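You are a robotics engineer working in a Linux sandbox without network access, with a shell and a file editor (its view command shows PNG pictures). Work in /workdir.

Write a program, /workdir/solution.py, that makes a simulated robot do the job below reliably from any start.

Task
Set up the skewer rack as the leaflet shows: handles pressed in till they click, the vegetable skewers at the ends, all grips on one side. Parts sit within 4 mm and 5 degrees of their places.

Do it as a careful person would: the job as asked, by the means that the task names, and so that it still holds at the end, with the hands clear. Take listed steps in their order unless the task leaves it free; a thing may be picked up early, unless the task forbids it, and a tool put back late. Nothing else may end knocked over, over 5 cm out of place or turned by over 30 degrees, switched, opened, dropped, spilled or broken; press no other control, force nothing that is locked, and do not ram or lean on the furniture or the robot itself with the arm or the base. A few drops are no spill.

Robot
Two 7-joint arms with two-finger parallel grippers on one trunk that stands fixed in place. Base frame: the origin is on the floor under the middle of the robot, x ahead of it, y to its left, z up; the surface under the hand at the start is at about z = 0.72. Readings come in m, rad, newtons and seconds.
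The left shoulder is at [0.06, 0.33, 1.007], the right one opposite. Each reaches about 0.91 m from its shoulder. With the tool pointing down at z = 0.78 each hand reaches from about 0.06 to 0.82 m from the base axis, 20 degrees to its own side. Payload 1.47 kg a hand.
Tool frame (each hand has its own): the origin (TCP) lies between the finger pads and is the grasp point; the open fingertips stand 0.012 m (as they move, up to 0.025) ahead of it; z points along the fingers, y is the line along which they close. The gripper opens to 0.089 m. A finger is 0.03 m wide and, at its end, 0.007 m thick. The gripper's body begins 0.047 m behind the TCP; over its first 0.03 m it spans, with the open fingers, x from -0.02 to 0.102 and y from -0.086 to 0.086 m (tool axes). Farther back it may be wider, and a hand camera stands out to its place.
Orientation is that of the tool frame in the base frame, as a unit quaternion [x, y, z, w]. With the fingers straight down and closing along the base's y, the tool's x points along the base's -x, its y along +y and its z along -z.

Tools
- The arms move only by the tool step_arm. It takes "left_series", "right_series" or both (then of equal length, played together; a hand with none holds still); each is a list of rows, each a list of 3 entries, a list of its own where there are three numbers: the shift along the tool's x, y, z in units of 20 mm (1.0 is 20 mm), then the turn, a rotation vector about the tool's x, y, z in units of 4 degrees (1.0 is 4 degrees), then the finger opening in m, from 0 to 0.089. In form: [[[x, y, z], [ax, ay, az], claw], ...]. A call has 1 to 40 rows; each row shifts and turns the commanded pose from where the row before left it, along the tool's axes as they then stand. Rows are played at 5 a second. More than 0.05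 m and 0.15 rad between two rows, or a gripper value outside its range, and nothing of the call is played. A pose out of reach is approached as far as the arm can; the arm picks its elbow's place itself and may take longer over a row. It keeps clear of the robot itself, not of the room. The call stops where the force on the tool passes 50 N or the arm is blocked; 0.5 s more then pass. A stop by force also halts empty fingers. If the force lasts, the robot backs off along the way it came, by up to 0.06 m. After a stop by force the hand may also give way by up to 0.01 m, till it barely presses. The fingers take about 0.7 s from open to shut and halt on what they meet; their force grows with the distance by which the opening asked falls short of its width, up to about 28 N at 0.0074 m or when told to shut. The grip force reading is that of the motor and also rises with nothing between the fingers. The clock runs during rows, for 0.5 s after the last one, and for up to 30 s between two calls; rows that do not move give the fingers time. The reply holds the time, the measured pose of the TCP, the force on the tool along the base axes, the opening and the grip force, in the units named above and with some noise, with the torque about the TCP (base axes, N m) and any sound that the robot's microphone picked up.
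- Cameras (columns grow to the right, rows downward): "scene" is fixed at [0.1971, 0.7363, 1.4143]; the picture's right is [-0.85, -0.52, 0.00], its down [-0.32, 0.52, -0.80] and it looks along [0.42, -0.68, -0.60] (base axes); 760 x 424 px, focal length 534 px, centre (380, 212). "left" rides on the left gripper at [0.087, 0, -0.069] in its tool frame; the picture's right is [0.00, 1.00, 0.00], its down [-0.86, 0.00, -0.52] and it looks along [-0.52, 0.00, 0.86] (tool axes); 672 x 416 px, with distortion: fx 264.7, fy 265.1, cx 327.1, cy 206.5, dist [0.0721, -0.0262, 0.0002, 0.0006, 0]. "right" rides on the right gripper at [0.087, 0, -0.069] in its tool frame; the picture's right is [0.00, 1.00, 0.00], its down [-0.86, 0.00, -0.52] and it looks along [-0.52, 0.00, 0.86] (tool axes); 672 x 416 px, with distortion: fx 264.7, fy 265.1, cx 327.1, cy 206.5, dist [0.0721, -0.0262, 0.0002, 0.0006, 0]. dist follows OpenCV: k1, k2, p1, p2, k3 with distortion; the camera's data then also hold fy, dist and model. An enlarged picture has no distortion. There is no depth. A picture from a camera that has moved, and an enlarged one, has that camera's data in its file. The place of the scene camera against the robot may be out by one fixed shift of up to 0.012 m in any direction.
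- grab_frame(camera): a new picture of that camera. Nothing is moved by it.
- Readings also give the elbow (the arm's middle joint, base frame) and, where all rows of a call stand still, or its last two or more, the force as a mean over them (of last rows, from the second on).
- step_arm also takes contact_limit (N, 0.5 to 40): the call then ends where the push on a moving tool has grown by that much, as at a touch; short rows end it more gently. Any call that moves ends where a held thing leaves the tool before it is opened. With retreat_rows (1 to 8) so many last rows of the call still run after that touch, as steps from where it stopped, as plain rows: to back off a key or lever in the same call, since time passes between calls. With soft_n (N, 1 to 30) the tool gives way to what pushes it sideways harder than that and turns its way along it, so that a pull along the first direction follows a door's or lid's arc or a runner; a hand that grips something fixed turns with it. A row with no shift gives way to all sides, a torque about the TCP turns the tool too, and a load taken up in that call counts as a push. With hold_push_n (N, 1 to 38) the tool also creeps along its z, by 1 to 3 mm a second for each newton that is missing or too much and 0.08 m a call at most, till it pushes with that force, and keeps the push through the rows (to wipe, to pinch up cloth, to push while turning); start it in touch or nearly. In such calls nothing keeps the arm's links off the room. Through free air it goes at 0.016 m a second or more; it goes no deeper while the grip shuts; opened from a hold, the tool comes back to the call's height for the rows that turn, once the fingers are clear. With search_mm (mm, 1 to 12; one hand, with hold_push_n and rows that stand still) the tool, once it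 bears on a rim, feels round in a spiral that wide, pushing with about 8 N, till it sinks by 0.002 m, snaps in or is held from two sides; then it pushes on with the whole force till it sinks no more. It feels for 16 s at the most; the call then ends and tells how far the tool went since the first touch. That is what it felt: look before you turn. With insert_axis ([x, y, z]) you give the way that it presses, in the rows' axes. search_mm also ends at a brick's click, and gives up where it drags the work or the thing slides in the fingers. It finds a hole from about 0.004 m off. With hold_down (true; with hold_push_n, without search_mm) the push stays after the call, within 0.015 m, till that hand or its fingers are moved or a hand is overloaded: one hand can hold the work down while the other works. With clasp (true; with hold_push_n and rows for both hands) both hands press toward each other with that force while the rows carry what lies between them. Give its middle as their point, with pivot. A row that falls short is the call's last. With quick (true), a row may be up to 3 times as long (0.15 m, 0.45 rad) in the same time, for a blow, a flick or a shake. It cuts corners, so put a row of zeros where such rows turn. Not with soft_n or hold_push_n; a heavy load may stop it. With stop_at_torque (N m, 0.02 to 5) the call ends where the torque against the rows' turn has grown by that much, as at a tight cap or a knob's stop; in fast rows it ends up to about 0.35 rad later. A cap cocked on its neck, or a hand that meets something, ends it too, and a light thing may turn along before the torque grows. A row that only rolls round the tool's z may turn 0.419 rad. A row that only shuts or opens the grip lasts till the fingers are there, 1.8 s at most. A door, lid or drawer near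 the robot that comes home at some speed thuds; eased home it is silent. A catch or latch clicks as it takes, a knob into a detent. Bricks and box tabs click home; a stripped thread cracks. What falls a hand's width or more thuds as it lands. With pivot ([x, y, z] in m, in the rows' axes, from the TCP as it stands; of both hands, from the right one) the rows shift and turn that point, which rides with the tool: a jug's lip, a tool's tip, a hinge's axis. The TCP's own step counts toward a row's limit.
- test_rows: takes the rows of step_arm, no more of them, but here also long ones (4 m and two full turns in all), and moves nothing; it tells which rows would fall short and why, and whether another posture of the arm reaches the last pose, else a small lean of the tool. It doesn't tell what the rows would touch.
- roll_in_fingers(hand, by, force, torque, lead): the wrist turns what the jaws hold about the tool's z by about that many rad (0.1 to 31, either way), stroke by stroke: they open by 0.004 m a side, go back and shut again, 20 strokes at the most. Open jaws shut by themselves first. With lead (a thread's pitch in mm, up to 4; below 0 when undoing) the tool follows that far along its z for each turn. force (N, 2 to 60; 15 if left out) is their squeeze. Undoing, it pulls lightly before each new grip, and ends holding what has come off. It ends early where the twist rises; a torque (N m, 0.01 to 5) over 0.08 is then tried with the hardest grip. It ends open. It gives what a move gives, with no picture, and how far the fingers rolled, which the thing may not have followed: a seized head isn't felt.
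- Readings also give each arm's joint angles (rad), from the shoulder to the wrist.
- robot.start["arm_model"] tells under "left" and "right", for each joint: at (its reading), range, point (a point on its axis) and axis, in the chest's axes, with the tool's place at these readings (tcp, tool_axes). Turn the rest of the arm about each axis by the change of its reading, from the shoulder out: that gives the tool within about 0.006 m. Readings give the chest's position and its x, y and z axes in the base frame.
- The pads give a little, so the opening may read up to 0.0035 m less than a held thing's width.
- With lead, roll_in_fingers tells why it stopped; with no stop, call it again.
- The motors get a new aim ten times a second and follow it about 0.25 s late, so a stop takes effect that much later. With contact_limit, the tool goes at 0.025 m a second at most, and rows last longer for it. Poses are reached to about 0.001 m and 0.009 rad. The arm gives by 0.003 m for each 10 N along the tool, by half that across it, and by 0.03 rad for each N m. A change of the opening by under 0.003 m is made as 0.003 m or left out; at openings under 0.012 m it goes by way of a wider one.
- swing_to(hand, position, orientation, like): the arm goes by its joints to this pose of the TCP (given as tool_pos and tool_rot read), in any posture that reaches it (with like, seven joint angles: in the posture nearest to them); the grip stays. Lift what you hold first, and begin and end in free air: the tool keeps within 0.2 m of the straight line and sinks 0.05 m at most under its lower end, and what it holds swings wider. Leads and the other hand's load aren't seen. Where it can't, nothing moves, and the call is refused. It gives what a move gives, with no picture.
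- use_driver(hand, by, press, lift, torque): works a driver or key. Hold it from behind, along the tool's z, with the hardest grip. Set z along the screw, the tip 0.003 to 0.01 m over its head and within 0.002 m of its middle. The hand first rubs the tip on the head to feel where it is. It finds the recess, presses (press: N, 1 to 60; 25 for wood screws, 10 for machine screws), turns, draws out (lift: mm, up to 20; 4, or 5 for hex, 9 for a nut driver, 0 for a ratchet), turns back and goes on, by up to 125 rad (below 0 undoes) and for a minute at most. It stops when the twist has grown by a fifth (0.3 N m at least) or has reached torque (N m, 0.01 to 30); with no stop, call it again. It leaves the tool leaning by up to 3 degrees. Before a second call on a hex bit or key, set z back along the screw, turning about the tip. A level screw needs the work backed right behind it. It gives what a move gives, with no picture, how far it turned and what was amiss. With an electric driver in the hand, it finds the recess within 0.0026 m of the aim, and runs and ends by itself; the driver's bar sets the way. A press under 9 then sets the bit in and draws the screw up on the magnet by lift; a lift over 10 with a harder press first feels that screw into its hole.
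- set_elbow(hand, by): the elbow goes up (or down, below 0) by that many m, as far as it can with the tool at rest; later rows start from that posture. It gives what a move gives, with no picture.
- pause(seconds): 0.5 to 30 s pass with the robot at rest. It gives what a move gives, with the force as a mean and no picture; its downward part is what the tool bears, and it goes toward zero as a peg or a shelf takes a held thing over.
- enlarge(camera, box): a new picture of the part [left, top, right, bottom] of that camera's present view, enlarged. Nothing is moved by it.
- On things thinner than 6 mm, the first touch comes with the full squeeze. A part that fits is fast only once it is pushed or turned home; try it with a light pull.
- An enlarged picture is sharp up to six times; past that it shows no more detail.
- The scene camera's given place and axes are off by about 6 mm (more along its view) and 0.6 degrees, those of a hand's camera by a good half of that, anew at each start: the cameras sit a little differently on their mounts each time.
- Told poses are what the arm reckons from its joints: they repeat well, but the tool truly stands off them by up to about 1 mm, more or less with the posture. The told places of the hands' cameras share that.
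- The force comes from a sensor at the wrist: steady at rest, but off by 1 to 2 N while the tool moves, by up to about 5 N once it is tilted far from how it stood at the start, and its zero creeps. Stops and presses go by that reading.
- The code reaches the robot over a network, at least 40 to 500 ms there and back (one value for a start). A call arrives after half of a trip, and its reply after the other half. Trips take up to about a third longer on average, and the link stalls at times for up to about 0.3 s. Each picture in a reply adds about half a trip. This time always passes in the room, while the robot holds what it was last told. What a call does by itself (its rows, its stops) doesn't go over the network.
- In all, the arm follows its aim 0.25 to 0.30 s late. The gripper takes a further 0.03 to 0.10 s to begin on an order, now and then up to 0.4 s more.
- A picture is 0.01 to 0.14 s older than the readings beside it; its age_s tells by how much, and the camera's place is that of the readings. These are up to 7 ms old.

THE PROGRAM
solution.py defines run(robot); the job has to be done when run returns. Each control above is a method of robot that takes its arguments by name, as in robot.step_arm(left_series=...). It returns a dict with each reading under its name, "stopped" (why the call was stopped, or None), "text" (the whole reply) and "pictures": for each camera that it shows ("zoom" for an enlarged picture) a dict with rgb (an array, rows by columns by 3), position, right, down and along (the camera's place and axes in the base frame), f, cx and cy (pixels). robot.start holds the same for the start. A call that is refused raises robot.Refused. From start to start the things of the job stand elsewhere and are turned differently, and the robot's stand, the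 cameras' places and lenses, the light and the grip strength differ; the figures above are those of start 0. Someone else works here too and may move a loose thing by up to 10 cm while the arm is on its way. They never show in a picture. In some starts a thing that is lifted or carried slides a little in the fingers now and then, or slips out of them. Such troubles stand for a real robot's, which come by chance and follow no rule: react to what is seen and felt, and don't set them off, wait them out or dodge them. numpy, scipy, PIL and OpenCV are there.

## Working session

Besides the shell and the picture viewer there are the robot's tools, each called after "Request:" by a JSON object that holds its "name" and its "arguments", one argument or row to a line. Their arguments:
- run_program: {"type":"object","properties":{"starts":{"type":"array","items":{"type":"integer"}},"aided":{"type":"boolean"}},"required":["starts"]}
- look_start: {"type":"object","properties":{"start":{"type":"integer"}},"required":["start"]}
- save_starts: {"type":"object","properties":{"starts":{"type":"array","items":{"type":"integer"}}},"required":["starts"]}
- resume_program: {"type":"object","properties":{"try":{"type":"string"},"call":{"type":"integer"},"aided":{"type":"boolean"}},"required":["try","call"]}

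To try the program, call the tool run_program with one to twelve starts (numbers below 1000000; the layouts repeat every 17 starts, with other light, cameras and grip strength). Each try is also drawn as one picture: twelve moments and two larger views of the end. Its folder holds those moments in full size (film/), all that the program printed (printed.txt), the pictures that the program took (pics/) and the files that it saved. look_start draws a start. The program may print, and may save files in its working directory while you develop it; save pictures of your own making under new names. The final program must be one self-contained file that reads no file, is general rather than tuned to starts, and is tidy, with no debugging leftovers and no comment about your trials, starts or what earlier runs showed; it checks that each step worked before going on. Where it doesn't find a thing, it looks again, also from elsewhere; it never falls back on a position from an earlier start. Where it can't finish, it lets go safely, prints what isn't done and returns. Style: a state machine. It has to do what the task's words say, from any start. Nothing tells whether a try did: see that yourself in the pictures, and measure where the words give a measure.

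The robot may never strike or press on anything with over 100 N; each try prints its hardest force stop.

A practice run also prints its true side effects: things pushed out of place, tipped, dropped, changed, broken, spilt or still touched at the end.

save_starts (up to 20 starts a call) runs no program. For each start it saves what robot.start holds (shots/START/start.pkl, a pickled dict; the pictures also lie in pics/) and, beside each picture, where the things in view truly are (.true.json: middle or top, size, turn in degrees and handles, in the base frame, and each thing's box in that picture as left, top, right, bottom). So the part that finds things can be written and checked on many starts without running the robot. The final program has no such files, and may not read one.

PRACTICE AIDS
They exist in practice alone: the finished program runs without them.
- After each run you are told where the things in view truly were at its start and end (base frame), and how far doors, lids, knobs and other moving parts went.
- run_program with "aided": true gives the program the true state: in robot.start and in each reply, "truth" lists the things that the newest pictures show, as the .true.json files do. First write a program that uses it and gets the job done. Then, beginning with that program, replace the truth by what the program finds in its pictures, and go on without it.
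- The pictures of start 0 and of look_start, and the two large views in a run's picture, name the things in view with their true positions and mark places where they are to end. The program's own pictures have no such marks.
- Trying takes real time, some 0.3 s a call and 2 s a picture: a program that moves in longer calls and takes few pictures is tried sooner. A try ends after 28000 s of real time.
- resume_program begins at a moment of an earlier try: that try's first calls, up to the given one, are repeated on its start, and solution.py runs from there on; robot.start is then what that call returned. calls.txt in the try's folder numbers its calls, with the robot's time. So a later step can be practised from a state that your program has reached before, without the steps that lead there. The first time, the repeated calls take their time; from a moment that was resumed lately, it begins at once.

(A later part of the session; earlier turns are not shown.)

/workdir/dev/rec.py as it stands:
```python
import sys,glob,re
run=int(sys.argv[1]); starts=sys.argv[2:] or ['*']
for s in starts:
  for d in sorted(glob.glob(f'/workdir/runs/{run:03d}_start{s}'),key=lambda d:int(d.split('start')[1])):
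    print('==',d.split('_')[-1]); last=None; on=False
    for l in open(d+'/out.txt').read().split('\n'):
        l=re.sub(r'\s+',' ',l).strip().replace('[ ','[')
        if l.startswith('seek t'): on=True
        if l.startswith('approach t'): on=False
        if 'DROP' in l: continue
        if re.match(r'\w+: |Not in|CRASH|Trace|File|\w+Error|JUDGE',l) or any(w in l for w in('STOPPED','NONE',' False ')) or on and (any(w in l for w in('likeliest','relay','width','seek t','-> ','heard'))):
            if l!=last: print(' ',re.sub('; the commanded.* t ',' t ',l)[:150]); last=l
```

```bash
cd /workdir; python dev/rec.py 19
```

```text
== start55
  carry: INJECTED u 0.49
  seek t=118 call 59 pan
  #24 likeliest 0.76 err [0.6 0.6 0.3] yaw -0.6 tilt 0.5/0 cpu 44
  #27 likeliest 0.77 err [-0.6 -0.6 0.5] yaw -0.6 tilt 0.1/0 cpu 86
  left relay False hold [0. -57. 34.] [0. -0. -1.] tilt nan
  width 0.0027
  height 4.7 push [-0.1 0. 0. ] -> let_go
  carry: INJECTED u 0.76
  seek t=313 call 126 rail
  #46 likeliest 0.70 err [-0.8 0.9 0.6] yaw 0.0 tilt 89.0/90 cpu 112
  #49 likeliest 0.58 err [-1.1 1.4 -0.7] yaw -0.1 tilt 89.3/90 cpu 141
  left relay True hold [-30. 13.5 30. ] [0. -1. 0.] tilt 1
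  grasp: the fingers met something above the rail
  seek t=442 call 155 rail
  #56 likeliest 0.72 err [-1.4 2.1 -1.3] yaw -0.1 tilt 88.6/90 cpu 164
  #59 likeliest 0.71 err [-1.4 1.8 -1.2] yaw -0.1 tilt 88.5/90 cpu 194
  left relay True hold [30. 13.5 30. ] [0. -1. 0.] tilt 2
  grasp: the fingers met something above the rail
  seek t=565 call 183 rail
  #66 likeliest 0.71 err [-1.3 2.1 -1.2] yaw -0.0 tilt 89.1/90 cpu 216
  #69 likeliest 0.70 err [-1.5 1.8 -1.2] yaw -0.1 tilt 88.9/90 cpu 245
  left relay True hold [-30. 13.5 30. ] [0. -1. 0.] tilt 1
  grasp: the fingers met something above the rail
  seek t=687 call 211 rail
  #76 likeliest 0.73 err [-1.4 2.2 -1.2] yaw -0.0 tilt 88.3/90 cpu 268
  #79 likeliest 0.72 err [-1.4 1.7 -1.1] yaw -0.0 tilt 88.8/90 cpu 296
  left relay True hold [30. 13.5 30. ] [0. -1. 0.] tilt 2
  grasp: the fingers met something above the rail
  seek t=809 call 239 rail
  #86 likeliest 0.70 err [-1.4 2.3 -1.4] yaw -0.0 tilt 88.8/90 cpu 318
  #89 likeliest 0.70 err [-1.5 1.9 -1.3] yaw -0.0 tilt 88.4/90 cpu 347
  left relay True hold [-30. 13.5 30. ] [0. -1. 0.] tilt 2
  grasp: the fingers met something above the rail
  seek t=931 call 267 rail
  #96 likeliest 0.72 err [-1.3 2.2 -1.3] yaw 0.0 tilt 88.8/90 cpu 370
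  #99 likeliest 0.71 err [-1.4 1.8 -1.2] yaw -0.0 tilt 88.7/90 cpu 398
  left relay True hold [30. 13.5 30. ] [0. -1. 0.] tilt 1
  grasp: the fingers met something above the rail
  seek t=1053 call 295 rail
  #106 likeliest 0.74 err [-1.3 2. -1.2] yaw -0.1 tilt 88.6/90 cpu 421
  #109 likeliest 0.72 err [-1.4 1.8 -1.1] yaw -0.1 tilt 88.6/90 cpu 448
  left relay True hold [-30. 13.5 30. ] [0. -1. 0.] tilt 1
  grasp: the fingers met something above the rail
  seek t=1174 call 323 rail
  #116 likeliest 0.70 err [-1.5 2. -1.3] yaw 0.0 tilt 88.1/90 cpu 469
  #119 likeliest 0.71 err [-1.4 1.8 -1.1] yaw -0.0 tilt 89.0/90 cpu 496
  left relay True hold [-30. 13.5 30. ] [0. -1. 0.] tilt 1
  grasp: the fingers met something above the rail
  Not in place: rail, rail, handle, handle, lamb skewer, lamb skewer, lamb skewer, lamb skewer, vegetable skewer, vegetable skewer
  JUDGE BAD p2.8 r60.8/-3/90 r193.0/-3/90 h335.9/-38/0 h306.4/-38/0 l-191.3/77/0 l-195.1/77/0 l-204.6/77/0 l-219.0/77/0 v-233.7/78/0 v-265.9/78/0
== start57
  carry: INJECTED u 0.28
  seek t=154 call 76 pan
  #29 likeliest 0.74 err [0.6 -0.1 -0.3] yaw -0.1 tilt 0.5/0 cpu 44
  #32 likeliest 0.73 err [-0.9 0.2 0.5] yaw 0.0 tilt 0.1/0 cpu 88
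  left relay False hold [-0. -57. 34.] [0. 0. -1.] tilt 0
  width 0.0028
  height 5.3 push [-0.4 0.2 -0.2] -> let_go
  carry: INJECTED u 0.45
  seek t=333 call 140 rail
  #51 likeliest 0.37 err [-136.3 167.9 -58.9] yaw 7.3 tilt 50.7/66 cpu 113
  #54 likeliest 0.27 err [-130. 171.1 -78.4] yaw 10.8 tilt 50.0/66 cpu 142
  #57 likeliest 0.41 err [-113.6 238.7 -17.3] yaw 30.4 tilt 6.5/66 cpu 161
  #60 likeliest 0.31 err [-112. 238.9 -12.4] yaw 31.0 tilt 8.8/66 cpu 188
  #63 likeliest 0.48 err [0.1 9.5 -1.6] yaw -0.4 tilt 19.1/0 cpu 208
  #66 likeliest 0.46 err [-0. 7.6 -1.2] yaw -0.5 tilt 15.1/0 cpu 235
  left relay False hold [1.2 0. 57.2] [-0.1 -0. -1. ] tilt 16
  grasp: the fingers missed the rail
  seek t=606 call 192 rail
  #73 likeliest 0.52 err [0.1 -7. -1.3] yaw -0.0 tilt 16.2/4 cpu 257
  #76 likeliest 0.50 err [-0.2 -5.7 -1. ] yaw 0.2 tilt 14.1/4 cpu 285
  left relay False hold [-1.2 0. 57.2] [0.1 -0. -1. ] tilt 15
  grasp: the fingers missed the rail
  seek t=720 call 220 rail
  #83 likeliest 0.55 err [-0.1 3. -0.7] yaw 0.2 tilt 9.4/4 cpu 308
  #86 likeliest 0.53 err [0. 3. -0.8] yaw 0.1 tilt 9.6/4 cpu 334
  left relay False hold [-2.3 0. 58.2] [0.2 -0. -1. ] tilt 14
  width 0.0028
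  height 0.2 push [-0.7 0. 1.8] -> let_go
  grasp: the fingers missed the rail
  Not in place: rail, handle, handle, lamb skewer, lamb skewer, lamb skewer, lamb skewer, vegetable skewer, vegetable skewer
  JUDGE BAD p1.4 r0.7 r134.0/-34/66 h346.9/53/0 h155.4/53/0 l-176.7/-75/0 l-187.8/-75/0 l-204.0/-75/0 l-224.3/-75/0 v-211.1/-73/0 v-282.8/-73/0
== start60
  carry: INJECTED u 0.29
  seek t=146 call 74 pan
  #29 likeliest 0.76 err [-0.2 -1.2 1. ] yaw 0.1 tilt 0.6/0 cpu 45
  #32 likeliest 0.77 err [-0.2 -1.3 1. ] yaw 0.0 tilt 0.4/0 cpu 88
  left relay False hold [-6. 57. 35.9] [0.3 -0. -0.9] tilt 20
  width 0.0029
  height 5.1 push [-0.2 0.6 1. ] -> let_go
  carry: INJECTED u 0.80
  seek t=322 call 138 rail
  #51 likeliest 0.40 err [60.4 87.3 -37.6] yaw -6.1 tilt 39.6/90 cpu 115
  #54 likeliest 0.34 err [60.1 88.4 -39.1] yaw -6.5 tilt 37.3/90 cpu 143
  #57 likeliest 0.35 err [53.7 -168.2 103.4] yaw -6.7 tilt 28.2/90 cpu 163
  #60 likeliest 0.27 err [57.3 -161.8 137.6] yaw -8.4 tilt 26.8/90 cpu 191
  #63 likeliest 0.38 err [376. -153.4 102.7] yaw -4.9 tilt 21.7/90 cpu 212
  #66 likeliest 0.29 err [373.5 -152.1 105.8] yaw -4.6 tilt 24.9/90 cpu 240
  #69 likeliest 0.45 err [1.4 5.1 -0.5] yaw 0.5 tilt 11.2/0 cpu 258
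  #72 likeliest 0.46 err [1.3 6.2 -0.5] yaw 0.5 tilt 13.0/0 cpu 285
  left relay False hold [-2.3 0. 58.2] [0.2 -0. -1. ] tilt 16
  grasp: the fingers missed the rail
  seek t=666 call 201 rail
  #79 likeliest 0.46 err [0.5 3.4 -0.9] yaw -0.2 tilt 14.0/4 cpu 306
  #82 likeliest 0.46 err [0.5 -0.3 -0.5] yaw -0.1 tilt 5.6/4 cpu 333
  left relay False hold [-2.3 -0. 58.2] [0.2 0. -1. ] tilt 12
  width 0.0029
  height 0.1 push [0.7 -0.3 0.5] -> let_go
  grasp: the fingers missed the rail
  Not in place: rail, handle, handle, lamb skewer, lamb skewer, lamb skewer, lamb skewer, vegetable skewer, vegetable skewer
  JUDGE BAD p1.0 r1.1/-0/3 r141.0/-0/3 h360.0/-70/0 h139.4/-70/0 l325.8/-3/0 l293.3/-3/0 l261.1/-3/0 l229.4/-3/0 v399.1 v236.2
== start61
  carry: INJECTED u 0.22
  seek t=111 call 59 pan
  #24 likeliest 0.72 err [-0.3 2.5 0.5] yaw 0.8 tilt 1.4/0 cpu 43
  #27 likeliest 0.72 err [0.2 -2.4 0.4] yaw 0.9 tilt 1.1/0 cpu 83
  left relay False hold [-0. -57. 34.] [0. 0. -1.] tilt 1
  width 0.0027
  height 5.0 push [0.2 0.2 0.4] -> let_go
  carry: INJECTED u 0.27
  seek t=293 call 125 rail
  #46 likeliest 0.42 err [-0.5 5.1 -3.1] yaw 0.2 tilt 6.7/4 cpu 107
  #49 likeliest 0.39 err [-0.5 1.5 -1.1] yaw 0.3 tilt 5.3/4 cpu 136
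  #52 likeliest 0.42 err [-1. 11.5 -2.6] yaw 0.0 tilt 21.1/4 cpu 156
  #55 likeliest 0.41 err [0.8 -1.7 -0.7] yaw 0.3 tilt 5.4/4 cpu 183
  left relay False hold [-0. -0. 56.] [0. 0. -1.] tilt 5
  width 0.0027
  align: the base is not where it was
  STOPPED stopped in row 18 (right hand): the arm was blocked (hand on the other arm) t 530.7 call 179 [[0.5488, 0.2344, 1.0116]]
  #65 search base [0.35, 0.25, 0.37, 0.25, 0.24, 0.29, 0.27, 0.35, 0.25, 0.27, 0.33, 0.28, 0.36, 0.26, 0.25, 0.24, 0.27, 0.23, 0.25, 0.22] NONE
  survey: the right arm stopped: stopped in row 18 (right hand): the arm was blocked (hand on the other arm); the commanded pose is now the measured one
  STOPPED stopped in row 18 (right hand): the arm was blocked (hand on the other arm) t 567.8 call 194 [[0.5485, 0.2347, 1.011]]
  #70 search base [0.38, 0.25, 0.27, 0.29, 0.25, 0.26, 0.28, 0.25, 0.25, 0.27, 0.34, 0.29, 0.37, 0.25, 0.24, 0.28, 0.26, 0.24, 0.22, 0.24] NONE
  survey: the right arm stopped: stopped in row 18 (right hand): the arm was blocked (hand on the other arm); the commanded pose is now the measured one
  STOPPED stopped in row 18 (right hand): the arm was blocked (hand on the other arm) t 605.2 call 209 [[0.5475, 0.2355, 1.0123]]
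  #75 search base [0.38, 0.27, 0.2, 0.27, 0.24, 0.24, 0.29, 0.26, 0.24, 0.27, 0.34, 0.21, 0.26, 0.36, 0.23, 0.26, 0.26, 0.23, 0.24, 0.24] NONE
  survey: the right arm stopped: stopped in row 18 (right hand): the arm was blocked (hand on the other arm); the commanded pose is now the measured one
  STOPPED stopped in row 18 (right hand): the arm was blocked (hand on the other arm) t 642.0 call 224 [[0.5485, 0.2347, 1.0109]]
  #80 search base [0.39, 0.27, 0.26, 0.25, 0.23, 0.25, 0.34, 0.28, 0.24, 0.34, 0.26, 0.28, 0.26, 0.32, 0.2, 0.24, 0.26, 0.23, 0.24, 0.24] NONE
  survey: the right arm stopped: stopped in row 18 (right hand): the arm was blocked (hand on the other arm); the commanded pose is now the measured one
  STOPPED stopped in row 18 (right hand): the arm was blocked (hand on the other arm) t 679.0 call 239 [[0.5471, 0.2347, 1.0107]]
  #85 search base [0.38, 0.27, 0.22, 0.25, 0.24, 0.21, 0.35, 0.28, 0.26, 0.28, 0.35, 0.29, 0.36, 0.26, 0.27, 0.24, 0.26, 0.23, 0.21, 0.25] NONE
  survey: the right arm stopped: stopped in row 18 (right hand): the arm was blocked (hand on the other arm); the commanded pose is now the measured one
  STOPPED stopped in row 18 (right hand): the arm was blocked (hand on the other arm) t 715.7 call 254 [[0.5475, 0.2345, 1.011]]
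  #90 search base [0.39, 0.27, 0.25, 0.3, 0.24, 0.23, 0.28, 0.35, 0.26, 0.34, 0.28, 0.19, 0.37, 0.26, 0.21, 0.31, 0.27, 0.23, 0.24, 0.22] NONE
  survey: the right arm stopped: stopped in row 18 (right hand): the arm was blocked (hand on the other arm); the commanded pose is now the measured one
  STOPPED stopped in row 18 (right hand): the arm was blocked (hand on the other arm) t 752.8 call 269 [[0.5526, 0.232, 1.0074]]
  #95 search base [0.38, 0.27, 0.25, 0.38, 0.24, 0.26, 0.35, 0.24, 0.26, 0.27, 0.34, 0.28, 0.37, 0.22, 0.28, 0.27, 0.26, 0.24, 0.24, 0.22] NONE
  survey: the right arm stopped: stopped in row 18 (right hand): the arm was blocked (hand on the other arm); the commanded pose is now the measured one
  STOPPED stopped in row 23 (left hand): the force on the tool passed its limit at 66 N (the readings are from after the stop) (hand on the other arm) t
  give_up: the left arm stopped: stopped in row 23 (left hand): the force on the tool passed its limit at 66 N (the readings are from after the stop) (h
  Not in place: rail, rail, handle, handle, lamb skewer, lamb skewer, lamb skewer, lamb skewer, vegetable skewer, vegetable skewer
  heard thud t 769.7
  JUDGE BAD p1.4 r73.4/-8/90 r73.4/-8/90 h85.4/82/0 h127.3/82/0 l-165.6/87/0 l-179.4/87/0 l-198.2/87/0 l-220.6/87/0 v-198.6/89/0 v-272.9/89/0
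```

```bash
cd /workdir && wc -l src/*.py && cat build.sh && cat src/a_geom.py src/b_arm.py src/c_dims.py
```

```text
   90 src/a_geom.py
  185 src/b_arm.py
  249 src/c_dims.py
  211 src/d1_view.py
  118 src/d2_fit.py
   44 src/e2_views.py
  130 src/e_plan.py
  241 src/f_bench.py
  467 src/g_job.py
 1735 total
#!/bin/sh
cd /workdir
cat src/a_geom.py src/b_arm.py src/c_dims.py src/d1_view.py src/d2_fit.py src/e_plan.py src/e2_views.py src/f_bench.py src/g_job.py > /tmp/all.py
python - "$1" <<'P'
import re,sys
s=open('/tmp/all.py').read()
s=re.sub(r'\n+(# -{20})',r'\n\n\n\1',s)
if sys.argv[1]=='dev': s+=open('dev/wrap.py').read()
open('solution.py','w').write(s); compile(s,'solution.py','exec'); print(s.count('\n'),'lines')
P
"""Sets up the skewer rack: drip pan, rails, handles, lamb skewers, vegetable skewers.

The hand cameras find every thing by fitting a model of its edges and colours to their pictures.
One hand carries a part while the other watches from the side. Lengths are in metres, angles in
radians, and a pose is a 4 x 4 matrix.
"""
import collections
import functools
import itertools
from dataclasses import dataclass, replace

import cv2
import numpy as np
from scipy.spatial.transform import Rotation

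TABLE = 0.72
UP = np.array([0.0, 0.0, 1.0])
DEG = np.pi / 180


class Setback(Exception):
    """A step did not work out."""


# ---------------------------------------------------------------------------------------- poses

def pose(x=0.0, y=0.0, z=0.0, yaw=0.0, pitch=0.0, roll=0.0):
    result = np.eye(4)
    result[:3, :3] = Rotation.from_euler("ZYX", [yaw, pitch, roll]).as_matrix()
    result[:3, 3] = x, y, z
    return result


def step(vector):
    """The pose of a shift and a rotation vector, or the poses of a table of them."""
    result = np.tile(np.eye(4), vector.shape[:-1] + (1, 1))
    result[..., :3, :3] = Rotation.from_rotvec(vector[..., 3:]).as_matrix()
    result[..., :3, 3] = vector[..., :3]
    return result


def between(start, end):
    """The shift and rotation vector that lead from one pose to another, in the first one's axes."""
    relative = inverse(start) @ end
    return np.r_[relative[:3, 3], Rotation.from_matrix(relative[:3, :3]).as_rotvec()]


def inverse(frame):
    result = np.eye(4)
    result[:3, :3] = frame[:3, :3].T
    result[:3, 3] = -frame[:3, :3].T @ frame[:3, 3]
    return result


def apply(frame, points):
    return np.asarray(points, float) @ frame[:3, :3].T + frame[:3, 3]


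def shifted(frame, offset):
    result = frame.copy()
    result[:3, 3] += offset
    return result


def raised(frame, height):
    return shifted(frame, height * UP)


def heading(frame):
    return np.arctan2(frame[1, 0], frame[0, 0])


def footprint(frame):
    """The level pose on the table right under a pose."""
    return pose(frame[0, 3], frame[1, 3], TABLE, heading(frame))


def unit(vectors):
    return vectors / np.maximum(np.linalg.norm(vectors, axis=-1, keepdims=True), 1e-12)


def near_angle(angle, centre=0.0):
    """The same angle, within half a turn of the centre."""
    return (angle - centre + np.pi) % (2 * np.pi) - np.pi + centre


def length(vector):
    return float(np.linalg.norm(vector))


# ----------------------------------------------------------------------------------------- arms

POINTING_DOWN = np.diag([-1.0, 1.0, -1.0])
WIDE_OPEN = 0.089
FINGERTIP = 0.025        # ahead of the TCP
PAD_HALF_WIDTH = 0.015
WRIST_BEHIND = 0.2467    # the wrist lies this far behind the TCP ...
WRIST_ASIDE = 0.076      # ... and this far toward the shoulder
UPPER_ARM, FOREARM = 0.2975, 0.351
FULL_STRETCH = 0.638     # from shoulder to wrist
LEAST_BEND = 0.3         # a straighter wrist may flip over and jam
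WRIST_TURN = 148 * DEG   # either way from the middle of its range
CLEAR_HEIGHT = TABLE + 0.108
HAND_OUTLINE = np.array([[0, 0.03, 0.025], [0, -0.03, 0.025], [0.11, 0, -0.05], [0.11, 0, -0.11], [0, 0.08, -0.06],
                         [0, -0.08, -0.06], [-0.05, 0, -0.12], [-0.05, 0, -0.25], [0.05, 0, -0.25]])


def lean_and_yaw(frame):
    """Splits a tool's orientation into a lean from the vertical and a turn about it."""
    axis = np.cross(-UP, frame[:3, 2])
    lean = unit(axis) * np.arctan2(length(axis), -frame[2, 2])
    return lean, heading(Rotation.from_rotvec(-lean).as_matrix() @ frame[:3, :3] @ POINTING_DOWN)


def tool_pose(position, lean, yaw):
    result = step(np.r_[position, lean]) @ pose(yaw=yaw)
    result[:3, :3] = result[:3, :3] @ POINTING_DOWN
    return result


class Arm:
    """One arm: its latest readings, what it can reach, and its moves."""

    def __init__(self, robot, side):
        self.robot, self.side = robot, side
        self.sign = 1 if side == "left" else -1
        self.shoulder = np.array([0.06, 0.33 * self.sign, 1.007])
        self.read(robot.start)
        self.opening = min(self.width, WIDE_OPEN)
        self.clicked = False
        self.cargo = []      # points around what it holds, in the tool's frame
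        self.other = None

    def read(self, reply):
        self.pose = np.eye(4)
        self.pose[:3, :3] = Rotation.from_quat(reply[f"{self.side}_tool_rot"]).as_matrix()
        self.pose[:3, 3] = reply[f"{self.side}_tool_pos"]
        self.width = reply[f"{self.side}_width"]
        self.force = np.array(reply.get(f"{self.side}_mean force", reply[f"{self.side}_wrist_force"]))
        bend, self.wrist_angle = reply[f"{self.side}_joint angles"][5:]
        self.flipped = bend < 0

    def bearing(self, frame):
        """The direction from the shoulder to the wrist, seen from above."""
        span = frame[:3, 3] - WRIST_BEHIND * frame[:3, 2] - self.shoulder
        return np.arctan2(span[1], span[0])

    def span(self, frame):
        """The vector from the shoulder to the wrist."""
        axis = frame[:3, 2]
        span = frame[:3, 3] - WRIST_BEHIND * axis - self.shoulder
        return span - WRIST_ASIDE * unit(span - axis * (span @ axis))

    def stretch(self, frame):
        return length(self.span(frame))

    def bend(self, frame):
        """How far the tool points down from the line of the forearm, with the elbow up."""
        stretch, ahead, axis = self.stretch(frame), unit(self.span(frame)), frame[:3, 2]
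        slope = np.arccos(min(1.0, (stretch ** 2 + FOREARM ** 2 - UPPER_ARM ** 2) / (2 * stretch * FOREARM)))
        return np.arctan2(axis @ unit(ahead * ahead[2] - UP), axis @ ahead) - slope

    def twist(self, frame):
        """How far the last joint stands from the middle of its range."""
        return near_angle(lean_and_yaw(frame)[1] - self.bearing(frame) - np.pi)

    def strain(self, frame):
        """Nothing for a comfortable pose, 1 at a limit of the arm and endless beyond."""
        stretch = self.stretch(frame)
        if not 0.22 < stretch < FULL_STRETCH:
            return np.inf
        margins = np.array([(FULL_STRETCH - stretch) / 0.04, (WRIST_TURN - abs(self.twist(frame))) / 0.6,
                            (self.bend(frame) - LEAST_BEND) / 0.35])
        return np.sum(np.maximum(1 - margins, 0) ** 2) if margins.min() > 0 else np.inf

    def path(self, goals, stride, swing=0.14):
        """The poses that lead through the goals, turning the way that the wrist allows."""
        poses = [self.pose]
        lean, yaw = lean_and_yaw(self.pose)
        yaw = near_angle(yaw, self.bearing(self.pose) + np.pi + self.sign * self.wrist_angle)
        for goal in goals:
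            goal_lean, goal_yaw = lean_and_yaw(goal)
            slight = abs(near_angle(goal_yaw - yaw)) < 20 * DEG
            goal_yaw = near_angle(goal_yaw, yaw if slight else self.bearing(goal) + np.pi)
            start = np.r_[poses[-1][:3, 3], lean, yaw]
            change = np.r_[goal[:3, 3], goal_lean, goal_yaw] - start
            count = int(np.ceil(max(length(change[:3]) / stride, (length(change[3:6]) + abs(change[6])) / swing, 1)))
            shares = np.r_[0.4, np.ones(count - 1), 0.6] if count > 2 else np.ones(count)
            for done in np.cumsum(shares) / shares.sum():
                point = start + change * done
                poses.append(tool_pose(point[:3], point[3:6], point[6]))
            lean, yaw = goal_lean, goal_yaw
        return poses

    def rows(self, goals, stride, swing=0.14):
        moves = [between(*pair) for pair in itertools.pairwise(self.path(goals, stride, swing))]
        return [[(move[:3] / 0.02).tolist(), (move[3:] / (4 * DEG)).tolist(), self.opening] for move in moves]

    def route(self, goal):
        """The goals that take the hand and its cargo over everything on the table."""
        outline = np.vstack([HAND_OUTLINE, *self.cargo])
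        droop = max(frame[2, 3] - apply(frame, outline)[:, 2].min() for frame in self.path([goal], 0.2, 0.3))
        height = CLEAR_HEIGHT + droop
        above = [raised(frame, height - frame[2, 3]) for frame in (self.pose, goal) if frame[2, 3] < height - 0.004]
        return above + [goal]

    def still(self, count):
        return [[[0.0] * 3, [0.0] * 3, self.opening]] * count

    def play(self, rows, **options):
        """Plays the rows and returns why they were stopped, or None."""
        for first in range(0, len(rows), 40):
            reply = self.robot.step_arm(**{f"{self.side}_series": rows[first:first + 40]}, **options)
            self.read(reply)
            self.other.read(reply)
            self.clicked |= any(word in str(reply.get("heard", "")) for word in ("snap", "click"))
            if reply["stopped"]:
                return reply["stopped"]
        return None

    def can_go(self, *goals):
        """Asks the robot whether the arm gets through the goals."""
        rows = self.rows(goals, stride=0.25, swing=0.6)
        try:
            return "every row is in reach" in self.robot.test_rows(**{f"{self.side}_series": rows[:40]})["text"]
        except self.robot.Refused:
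            return False

    def go(self, *goals, stride=0.04, slack=0.012):
        """Moves through free air and comes to rest."""
        for remaining in (goals, goals[-1:]):
            stopped = self.play(self.rows(remaining, stride) + self.still(1))
            if stopped:
                raise Setback(f"the {self.side} arm stopped: {stopped}")
            if length(self.pose[:3, 3] - goals[-1][:3, 3]) < slack:
                return
        raise Setback(f"the {self.side} arm fell short of {goals[-1][:3, 3].round(3)}")

    def travel(self, goal, **options):
        self.go(*self.route(goal), **options)

    def rise(self, height):
        """Backs out along the fingers and goes up, drawing in as far as the reach needs."""
        clear, goal = self.pose @ pose(z=-0.035), raised(self.pose, height)
        while self.stretch(goal) > FULL_STRETCH - 0.01:
            goal = shifted(goal, 0.005 * unit((self.shoulder - goal[:3, 3]) * (1, 1, 0)))
        self.go(clear, goal, slack=0.04)

    def swing(self, goal):
        """Goes up and then, by its joints, to a pose, in a posture like the one that it started in."""
        self.play(self.rows([raised(self.pose, max(0.0, CLEAR_HEIGHT + 0.1 - self.pose[2, 3]))], 0.04))
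        self.read(self.robot.swing_to(hand=self.side, position=goal[:3, 3].tolist(),
                                      orientation=Rotation.from_matrix(goal[:3, :3]).as_quat().tolist(),
                                      like=[float(angle) for angle in self.robot.start[f"{self.side}_joint angles"]]))

    def settle(self, goal, points):
        """Trims the pose till the points, which ride with the tool, are right above where they should be."""
        for _ in range(3):
            if np.linalg.norm((apply(self.pose, points) - apply(goal, points))[:, :2], axis=1).max() < 0.0007:
                return
            self.go(self.pose @ step(0.7 * between(self.pose, goal)))

    def feel(self, goal, limit=3.0, stride=0.005):
        """Moves slowly and tells whether something was touched on the way."""
        return self.play(self.rows([goal], stride), contact_limit=limit) is not None

    def nudge(self, offset, stride=0.004):
        """Shifts the arm's aim, whatever is in the way, and waits for a steady reading of the force."""
        stopped = self.play(self.rows([shifted(self.pose, offset)], stride) + self.still(2))
        if stopped:
            raise Setback(f"the {self.side} arm stopped: {stopped}")

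    def grip(self, opening):
        self.opening = opening
        self.play(self.still(1))
# ---------------------------------------------------------------------------------------- parts
# The frame of a part lies in the middle of its foot, with x along it. That of a skewer lies in
# the middle of its grip, with x toward the tip.

BASE = (0.116, 0.082, 0.022)      # half length, half width, height
EAR = (0.140, 0.042)              # half length over the ears, half width of an ear
RECESS = (0.104, 0.060, 0.008)    # half length, half width, height of its floor
SLOT_Y = 0.071
HOLE = (0.128, 0.030)
PAN = (0.102, 0.058, 0.026)
RAIL = (0.108, 0.0015, 0.060)
NOTCHES = (-0.085, -0.051, -0.017, 0.017, 0.051, 0.085)
HANDLE_GRIP_HEIGHT = 0.068        # above the tips of the pins
FOOD = (0.049, 0.160)             # from the middle of a skewer's grip
SKEWER_TIP = 0.202

# What tells an edge (any contrast, warmer inside, darker inside) or a surface in a picture.
CONTRAST, WARMER, DARKER, RED, WOOD, GREENS, BROWN, BLACK, GREY = range(9)
COLOURS = {RED: ((-14, 16), (0.22, 2), (0.12, 2)),     # hue, saturation, brightness
           WOOD: ((25, 64), (0.2, 2), (0.25, 2)),
           GREENS: ((60, 115), (0.35, 2), (0.12, 2)),
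           BROWN: ((15, 32), (0.27, 2), (0.1, 0.78)),
           BLACK: ((-360, 360), (-1, 0.22), (-1, 0.45)),
           GREY: ((-360, 360), (-1, 0.2), (0.25, 2))}
X, Y, Z = np.eye(3)
CORNER, MARKING, ROUND = np.cos(45 * DEG), 0.0, -1.0


class Model:
    """What a thing looks like: points on its edges, coloured points, and boxes that hide things.

    An edge is a thin rod. It shows where its outline faces within a spread of its outward direction.
    """

    def __init__(self, period=np.pi):
        self.period = period               # of its looks, as it turns on the table
        self.edges = np.zeros((0, 13))     # point, tangent, outward, radius, spread, cue, scatter
        self.patches = np.zeros((0, 4))    # point, cue
        self.boxes = np.zeros((0, 2, 3))

    def edge(self, start, end, cue, outward=Z, spread=CORNER, radius=0.0, scatter=0.0003, spacing=0.005):
        start, end = np.array(start, float), np.array(end, float)
        count = max(1, round(length(end - start) / spacing))
        points = start + np.outer((np.arange(count) + 0.5) / count, end - start)
        common = np.r_[unit(end - start), unit(np.array(outward, float)), radius, spread, cue, scatter]
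        self.edges = np.vstack([self.edges, np.c_[points, np.tile(common, (count, 1))]])

    def rod(self, start, end, radius, cue, **options):
        self.edge(start, end, cue, spread=ROUND, radius=radius, **options)

    def ring(self, centre, axis, size, cue, facing, count=12, **options):
        """A circle; facing tells whether it is the upper (1) or lower (-1) rim of a disc, or flat (0)."""
        first = unit(np.cross(axis, (0.1, 1.0, 0.2)))
        for angle in np.arange(count) * 2 * np.pi / count:
            radial = np.cos(angle) * first + np.sin(angle) * np.cross(axis, first)
            point, half = centre + size * radial, 1e-4 * np.cross(axis, radial)
            self.edge(point - half, point + half, cue, radial + facing * axis, CORNER if facing else MARKING, **options)

    def prism(self, corners, low, high, cue, radius=0.0, **options):
        """An upright solid over a counter-clockwise polygon, with edges rounded by the radius."""
        corners = np.c_[corners, np.zeros(len(corners))]
        sides = unit(np.roll(corners, -1, 0) - corners)
        normals = np.cross(sides, Z)
        for index, (start, end) in enumerate(zip(corners, np.roll(corners, -1, 0))):
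            inset, trim = radius * normals[index], radius * sides[index]
            for level, facing in ((low + radius, -1), (high - radius, 1)):
                self.edge(start - inset + trim + level * Z, end - inset - trim + level * Z, cue,
                          normals[index] + facing * Z, radius=radius, **options)
            if np.cross(sides[index - 1], sides[index])[2] > 0.9:
                outward = normals[index - 1] + normals[index]
                self.edge(start - radius * outward + (low + radius) * Z, start - radius * outward + (high - radius) * Z,
                          cue, outward, radius=radius, **options)

    def box(self, low, high):
        self.boxes = np.concatenate([self.boxes, np.sort([low, high], axis=0)[None]])

    def paint(self, xs, ys, zs, cue):
        self.patches = np.vstack([self.patches, [(*point, cue) for point in itertools.product(xs, ys, zs)]])

    def include(self, other, frame):
        """Adds another model, shifted and turned by right angles."""
        turn, edges = frame[:3, :3].T, other.edges
        self.edges = np.vstack([self.edges, np.c_[apply(frame, edges[:, :3]), edges[:, 3:6] @ turn, edges[:, 6:9] @ turn, edges[:, 9:]]])
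        self.patches = np.vstack([self.patches, np.c_[apply(frame, other.patches[:, :3]), other.patches[:, 3]]])
        self.boxes = np.concatenate([self.boxes, np.sort(apply(frame, other.boxes), axis=1)])
        return self

    def corners(self):
        """The corners of a box around the thing."""
        low = (self.edges[:, :3] - self.edges[:, 9:10]).min(axis=0)
        high = (self.edges[:, :3] + self.edges[:, 9:10]).max(axis=0)
        return np.array(list(itertools.product(*zip(low, high))))

    def middle(self):
        return self.corners.mean(axis=0)


def rectangle(x, y, half_length, half_width):
    return np.array([(1, -1), (1, 1), (-1, 1), (-1, -1)]) * (half_length, half_width) + (x, y)


def base_model():
    model, (body, width, top) = Model(), BASE
    half = np.array([(body, -width), (body, -EAR[1]), (EAR[0], -EAR[1]), EAR, (body, EAR[1]), (body, width)])
    model.prism(np.vstack([half, -half]), 0, top, WARMER, radius=0.0015, spacing=0.007)
    model.box((-body, -width, 0), (body, width, RECESS[2]))
    for side in (-1, 1):
        model.box((-body, side * RECESS[1], 0), (body, side * width, top))
        model.box((side * RECESS[0], -width, 0), (side * body, width, top))
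        model.box((side * body, -EAR[1], 0), (side * EAR[0], EAR[1], top))
        model.paint(np.linspace(-0.1, 0.1, 12), [side * 0.078], [top], RED)
        model.paint([side * 0.11, side * 0.134], np.linspace(-0.02, 0.02, 3), [top], RED)
        for other in (-1, 1):
            model.ring(np.array([side * HOLE[0], other * HOLE[1], top - 0.0008]), Z, 0.0033, DARKER, 0, count=8)
    model.paint(np.linspace(-0.08, 0.08, 5), np.linspace(-0.04, 0.04, 3), [RECESS[2]], RED)
    return model


def holder_model():
    model = Model(period=2 * np.pi)
    model.prism(rectangle(0, 0, 0.116, 0.070), 0, 0.006, CONTRAST, radius=0.001, spacing=0.008)
    model.box((-0.116, -0.070, 0), (0.116, 0.070, 0.006))
    blocks = [(0, y, 0.116, 0.011) for y in (0.002, 0.057)] + [(x, -0.056, 0.042, 0.012) for x in (-0.06, 0.06)]
    for x, y, half_length, half_width in blocks:
        model.prism(rectangle(x, y, half_length, half_width), 0, 0.020, CONTRAST, radius=0.001, spacing=0.01)
        model.box((x - half_length, y - half_width, 0), (x + half_length, y + half_width, 0.020))
        model.paint(x + np.linspace(-0.9, 0.9, 6) * half_length, y + np.array([-0.007, 0.007]), [0.020], WOOD)
    model.paint(np.linspace(-0.105, 0.105, 6), (-0.026, 0.03), [0.006], WOOD)
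    for y, side in itertools.product((0.002, 0.057), (-1, 1)):
        start, end = ((x, y + side * 0.002, 0.020) for x in (-RAIL[0], RAIL[0]))
        model.edge(start, end, DARKER, side * Y, MARKING, spacing=0.008)
    return model


def pan_model():
    model, (long, wide, top), bend, wall = Model(), PAN, 0.010, 0.0007
    for angle in np.arange(4) * np.pi / 2:
        outward, along = np.round(pose(yaw=angle)[:3, :2].T)
        reach, half = abs(outward @ PAN), abs(along @ PAN) - bend
        middle = (reach - wall) * outward + (top - wall) * Z
        model.rod(middle - half * along, middle + half * along, wall, CONTRAST, scatter=0.0006, spacing=0.008)
        foot = (reach - 0.005) * outward + 0.005 * Z
        model.edge(foot - half * along, foot + half * along, CONTRAST, outward - Z, radius=0.005,
                   scatter=0.001, spacing=0.016)
        floor = (reach - 0.007) * outward + 0.003 * Z
        model.edge(floor - half * along, floor + half * along, CONTRAST, outward, MARKING, scatter=0.002, spacing=0.016)
        model.box(reach * outward - half * along, (reach - 0.002) * outward + half * along + top * Z)
        centre = middle + half * along - (bend - wall) * outward
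        arc = [centre + (bend - wall) * (np.cos(turn) * outward + np.sin(turn) * along) for turn in np.linspace(0, np.pi / 2, 4)]
        for start, end in itertools.pairwise(arc):
            model.rod(start, end, wall, CONTRAST, scatter=0.0008)
    model.box((-long, -wide, 0), (long, wide, 0.003))
    model.paint(np.linspace(-0.08, 0.08, 5), np.linspace(-0.04, 0.04, 3), [0.003], GREY)
    return model


def rail_model():
    model, (long, half, top) = Model(), RAIL
    notch = [(0.007, 0), (0.0034, -0.0036), (0.0034, -0.011), (-0.0034, -0.011), (-0.0034, -0.0036), (-0.007, 0)]
    outline = [(-long, 0), (long, 0), (long, top)]
    outline += [(x + dx, top + dz) for x in NOTCHES[::-1] for dx, dz in notch] + [(-long, top)]
    outline = np.array([(x, 0, z) for x, z in outline])
    for start, end in zip(outline, np.roll(outline, -1, 0)):
        outward = np.cross(Y, unit(end - start))
        for face in (-half * Y, half * Y):
            if outward[2] > 0.5:
                model.edge(start + face, end + face, CONTRAST, face, MARKING, spacing=0.007)
            else:
                model.edge(start + face, end + face, CONTRAST, outward + unit(face), spacing=0.004 + 0.016 * abs(outward[2]))
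    model.box((-long, -half, 0), (long, half, top - 0.011))
    return model


def handle_model():
    model, top, bend = Model(), HANDLE_GRIP_HEIGHT, 0.008
    model.rod((-0.019, 0, top), (0.019, 0, top), 0.008, DARKER, spacing=0.004)
    model.box((-0.021, -0.0065, top - 0.0065), (0.021, 0.0065, top + 0.0065))
    model.paint(np.linspace(-0.017, 0.017, 6), [0], [top + 0.007], BLACK)
    for side in (-1, 1):
        foot = side * HOLE[1] * X
        model.ring(np.array([side * 0.018, 0, top]), side * X, 0.005, DARKER, 1, radius=0.003, scatter=0.0005)
        model.rod(foot + 0.002 * Z, foot + 0.012 * Z, 0.003, CONTRAST, spacing=0.004)
        model.rod(foot + 0.017 * Z, foot + (top - bend) * Z, 0.003, CONTRAST, spacing=0.004)
        model.ring(foot + 0.013 * Z, Z, 0.006, CONTRAST, -1)
        model.ring(foot + 0.0155 * Z, Z, 0.006, CONTRAST, 1)
        model.box(foot + (-0.0028, -0.0028, 0), foot + (0.0028, 0.0028, top - bend))
        model.box(foot + (-0.0052, -0.0052, 0.0125), foot + (0.0052, 0.0052, 0.016))
        arc = [foot + (side * bend * (np.cos(turn) - 1), 0, top + bend * (np.sin(turn) - 1)) for turn in np.linspace(0, np.pi / 3, 3)]
        for start, end in itertools.pairwise(arc):
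            model.rod(start, end, 0.003, CONTRAST, scatter=0.0006)
    return model


def skewer_model(colour, pitch, slice_width):
    model = Model(period=2 * np.pi)
    model.rod(-0.018 * X, 0.018 * X, 0.006, WARMER, spacing=0.004)
    model.box((-0.020, -0.005, -0.005), (0.020, 0.005, 0.005))
    model.paint(np.linspace(-0.016, 0.016, 9), [0], [0.005], BROWN)
    for side in (-1, 1):
        model.ring(side * 0.018 * X, side * X, 0.004, WARMER, 1, radius=0.002)
        for start, end in ((0.023, FOOD[0] - 0.003), (FOOD[1] + 0.004, SKEWER_TIP - 0.010)):
            model.edge((start, side * 0.0025, 0), (end, side * 0.0025, 0), CONTRAST, side * Y, MARKING, scatter=0.0006)
    food = Model()
    food.prism(rectangle(np.mean(FOOD), 0, np.ptp(FOOD) / 2, 0.011), -0.011, 0.011, WARMER, radius=0.004, scatter=0.0015)
    model.include(food, pose())
    model.box((FOOD[0], -0.010, -0.010), (FOOD[1], 0.010, 0.010))
    model.paint(np.mean(FOOD) + pitch * np.arange(-1.5, 2), (-0.005, 0, 0.005), [0.010], colour)
    for index, side, (face, along) in itertools.product((-1, 0, 1), (-1, 1), ((Y, Z), (-Y, Z), (Z, Y), (-Z, Y))):
        middle = (np.mean(FOOD) + index * pitch + side * slice_width / 2) * X + 0.0097 * face
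        model.edge(middle - 0.007 * along, middle + 0.007 * along, CONTRAST, X, MARKING, scatter=0.001, spacing=0.007)
    return model


def hand_model(width, with_camera):
    """Only the boxes of a gripper, for what it hides."""
    model, tip = Model(), FINGERTIP + 0.001 - 1.55 * width ** 2
    for side in (-1, 1):
        model.box((-0.017, side * (width / 2 - 0.001), tip - 0.042), (0.017, side * (width / 2 + 0.010), tip))
        model.box((-0.019, side * width / 2, -0.06), (0.019, side * (width / 2 + 0.019), tip - 0.028))
        model.box((-0.020, -side * 0.002, -0.10), (0.020, side * (width / 2 + 0.042), -0.042))
    if with_camera:
        model.box((-0.040, -0.052, -0.32), (0.040, 0.052, -0.06))
        model.box((0.070, -0.021, -0.108), (0.120, 0.021, -0.057))
        model.box((0.030, -0.009, -0.18), (0.110, 0.009, -0.09))
    return model


def fingertips_model():
    """The tips of the wide open fingers, as their own hand's camera sees them."""
    model, inner, outer = Model(), WIDE_OPEN / 2, WIDE_OPEN / 2 + 0.0079
    for side in (-1, 1):
        for start, end, outward in (((0.015, inner + 0.002, 0.0105), (0.015, outer - 0.001, 0.0105), X + Z),
                                    ((0.015, outer, 0.0085), (0.015, outer, -0.0055), X + Y),
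                                    ((0.011, inner, 0.0102), (-0.011, inner, 0.0102), Z - Y),
                                    ((-0.014, inner, 0.007), (-0.014, inner, -0.017), -X - Y)):
            start, end, outward = np.array([start, end, outward]) * (1, side, 1)
            model.edge(start, end, CONTRAST, outward, spacing=length(end - start) / 7)
    return model


MODELS = {"base": base_model(), "holder": holder_model(), "pan": pan_model(), "rail": rail_model(),
          "handle": handle_model(), "lamb": skewer_model(RED, 0.030, 0.0075),
          "vegetable": skewer_model(GREENS, 0.031, 0.012), "fingertips": fingertips_model()}
STOWED = {"rail": [pose(0, y, 0.006) for y in (0.002, 0.057)],       # where the holder keeps its parts
          "handle": [pose(x, -0.056, 0.007) for x in (-0.06, 0.06)]}
```

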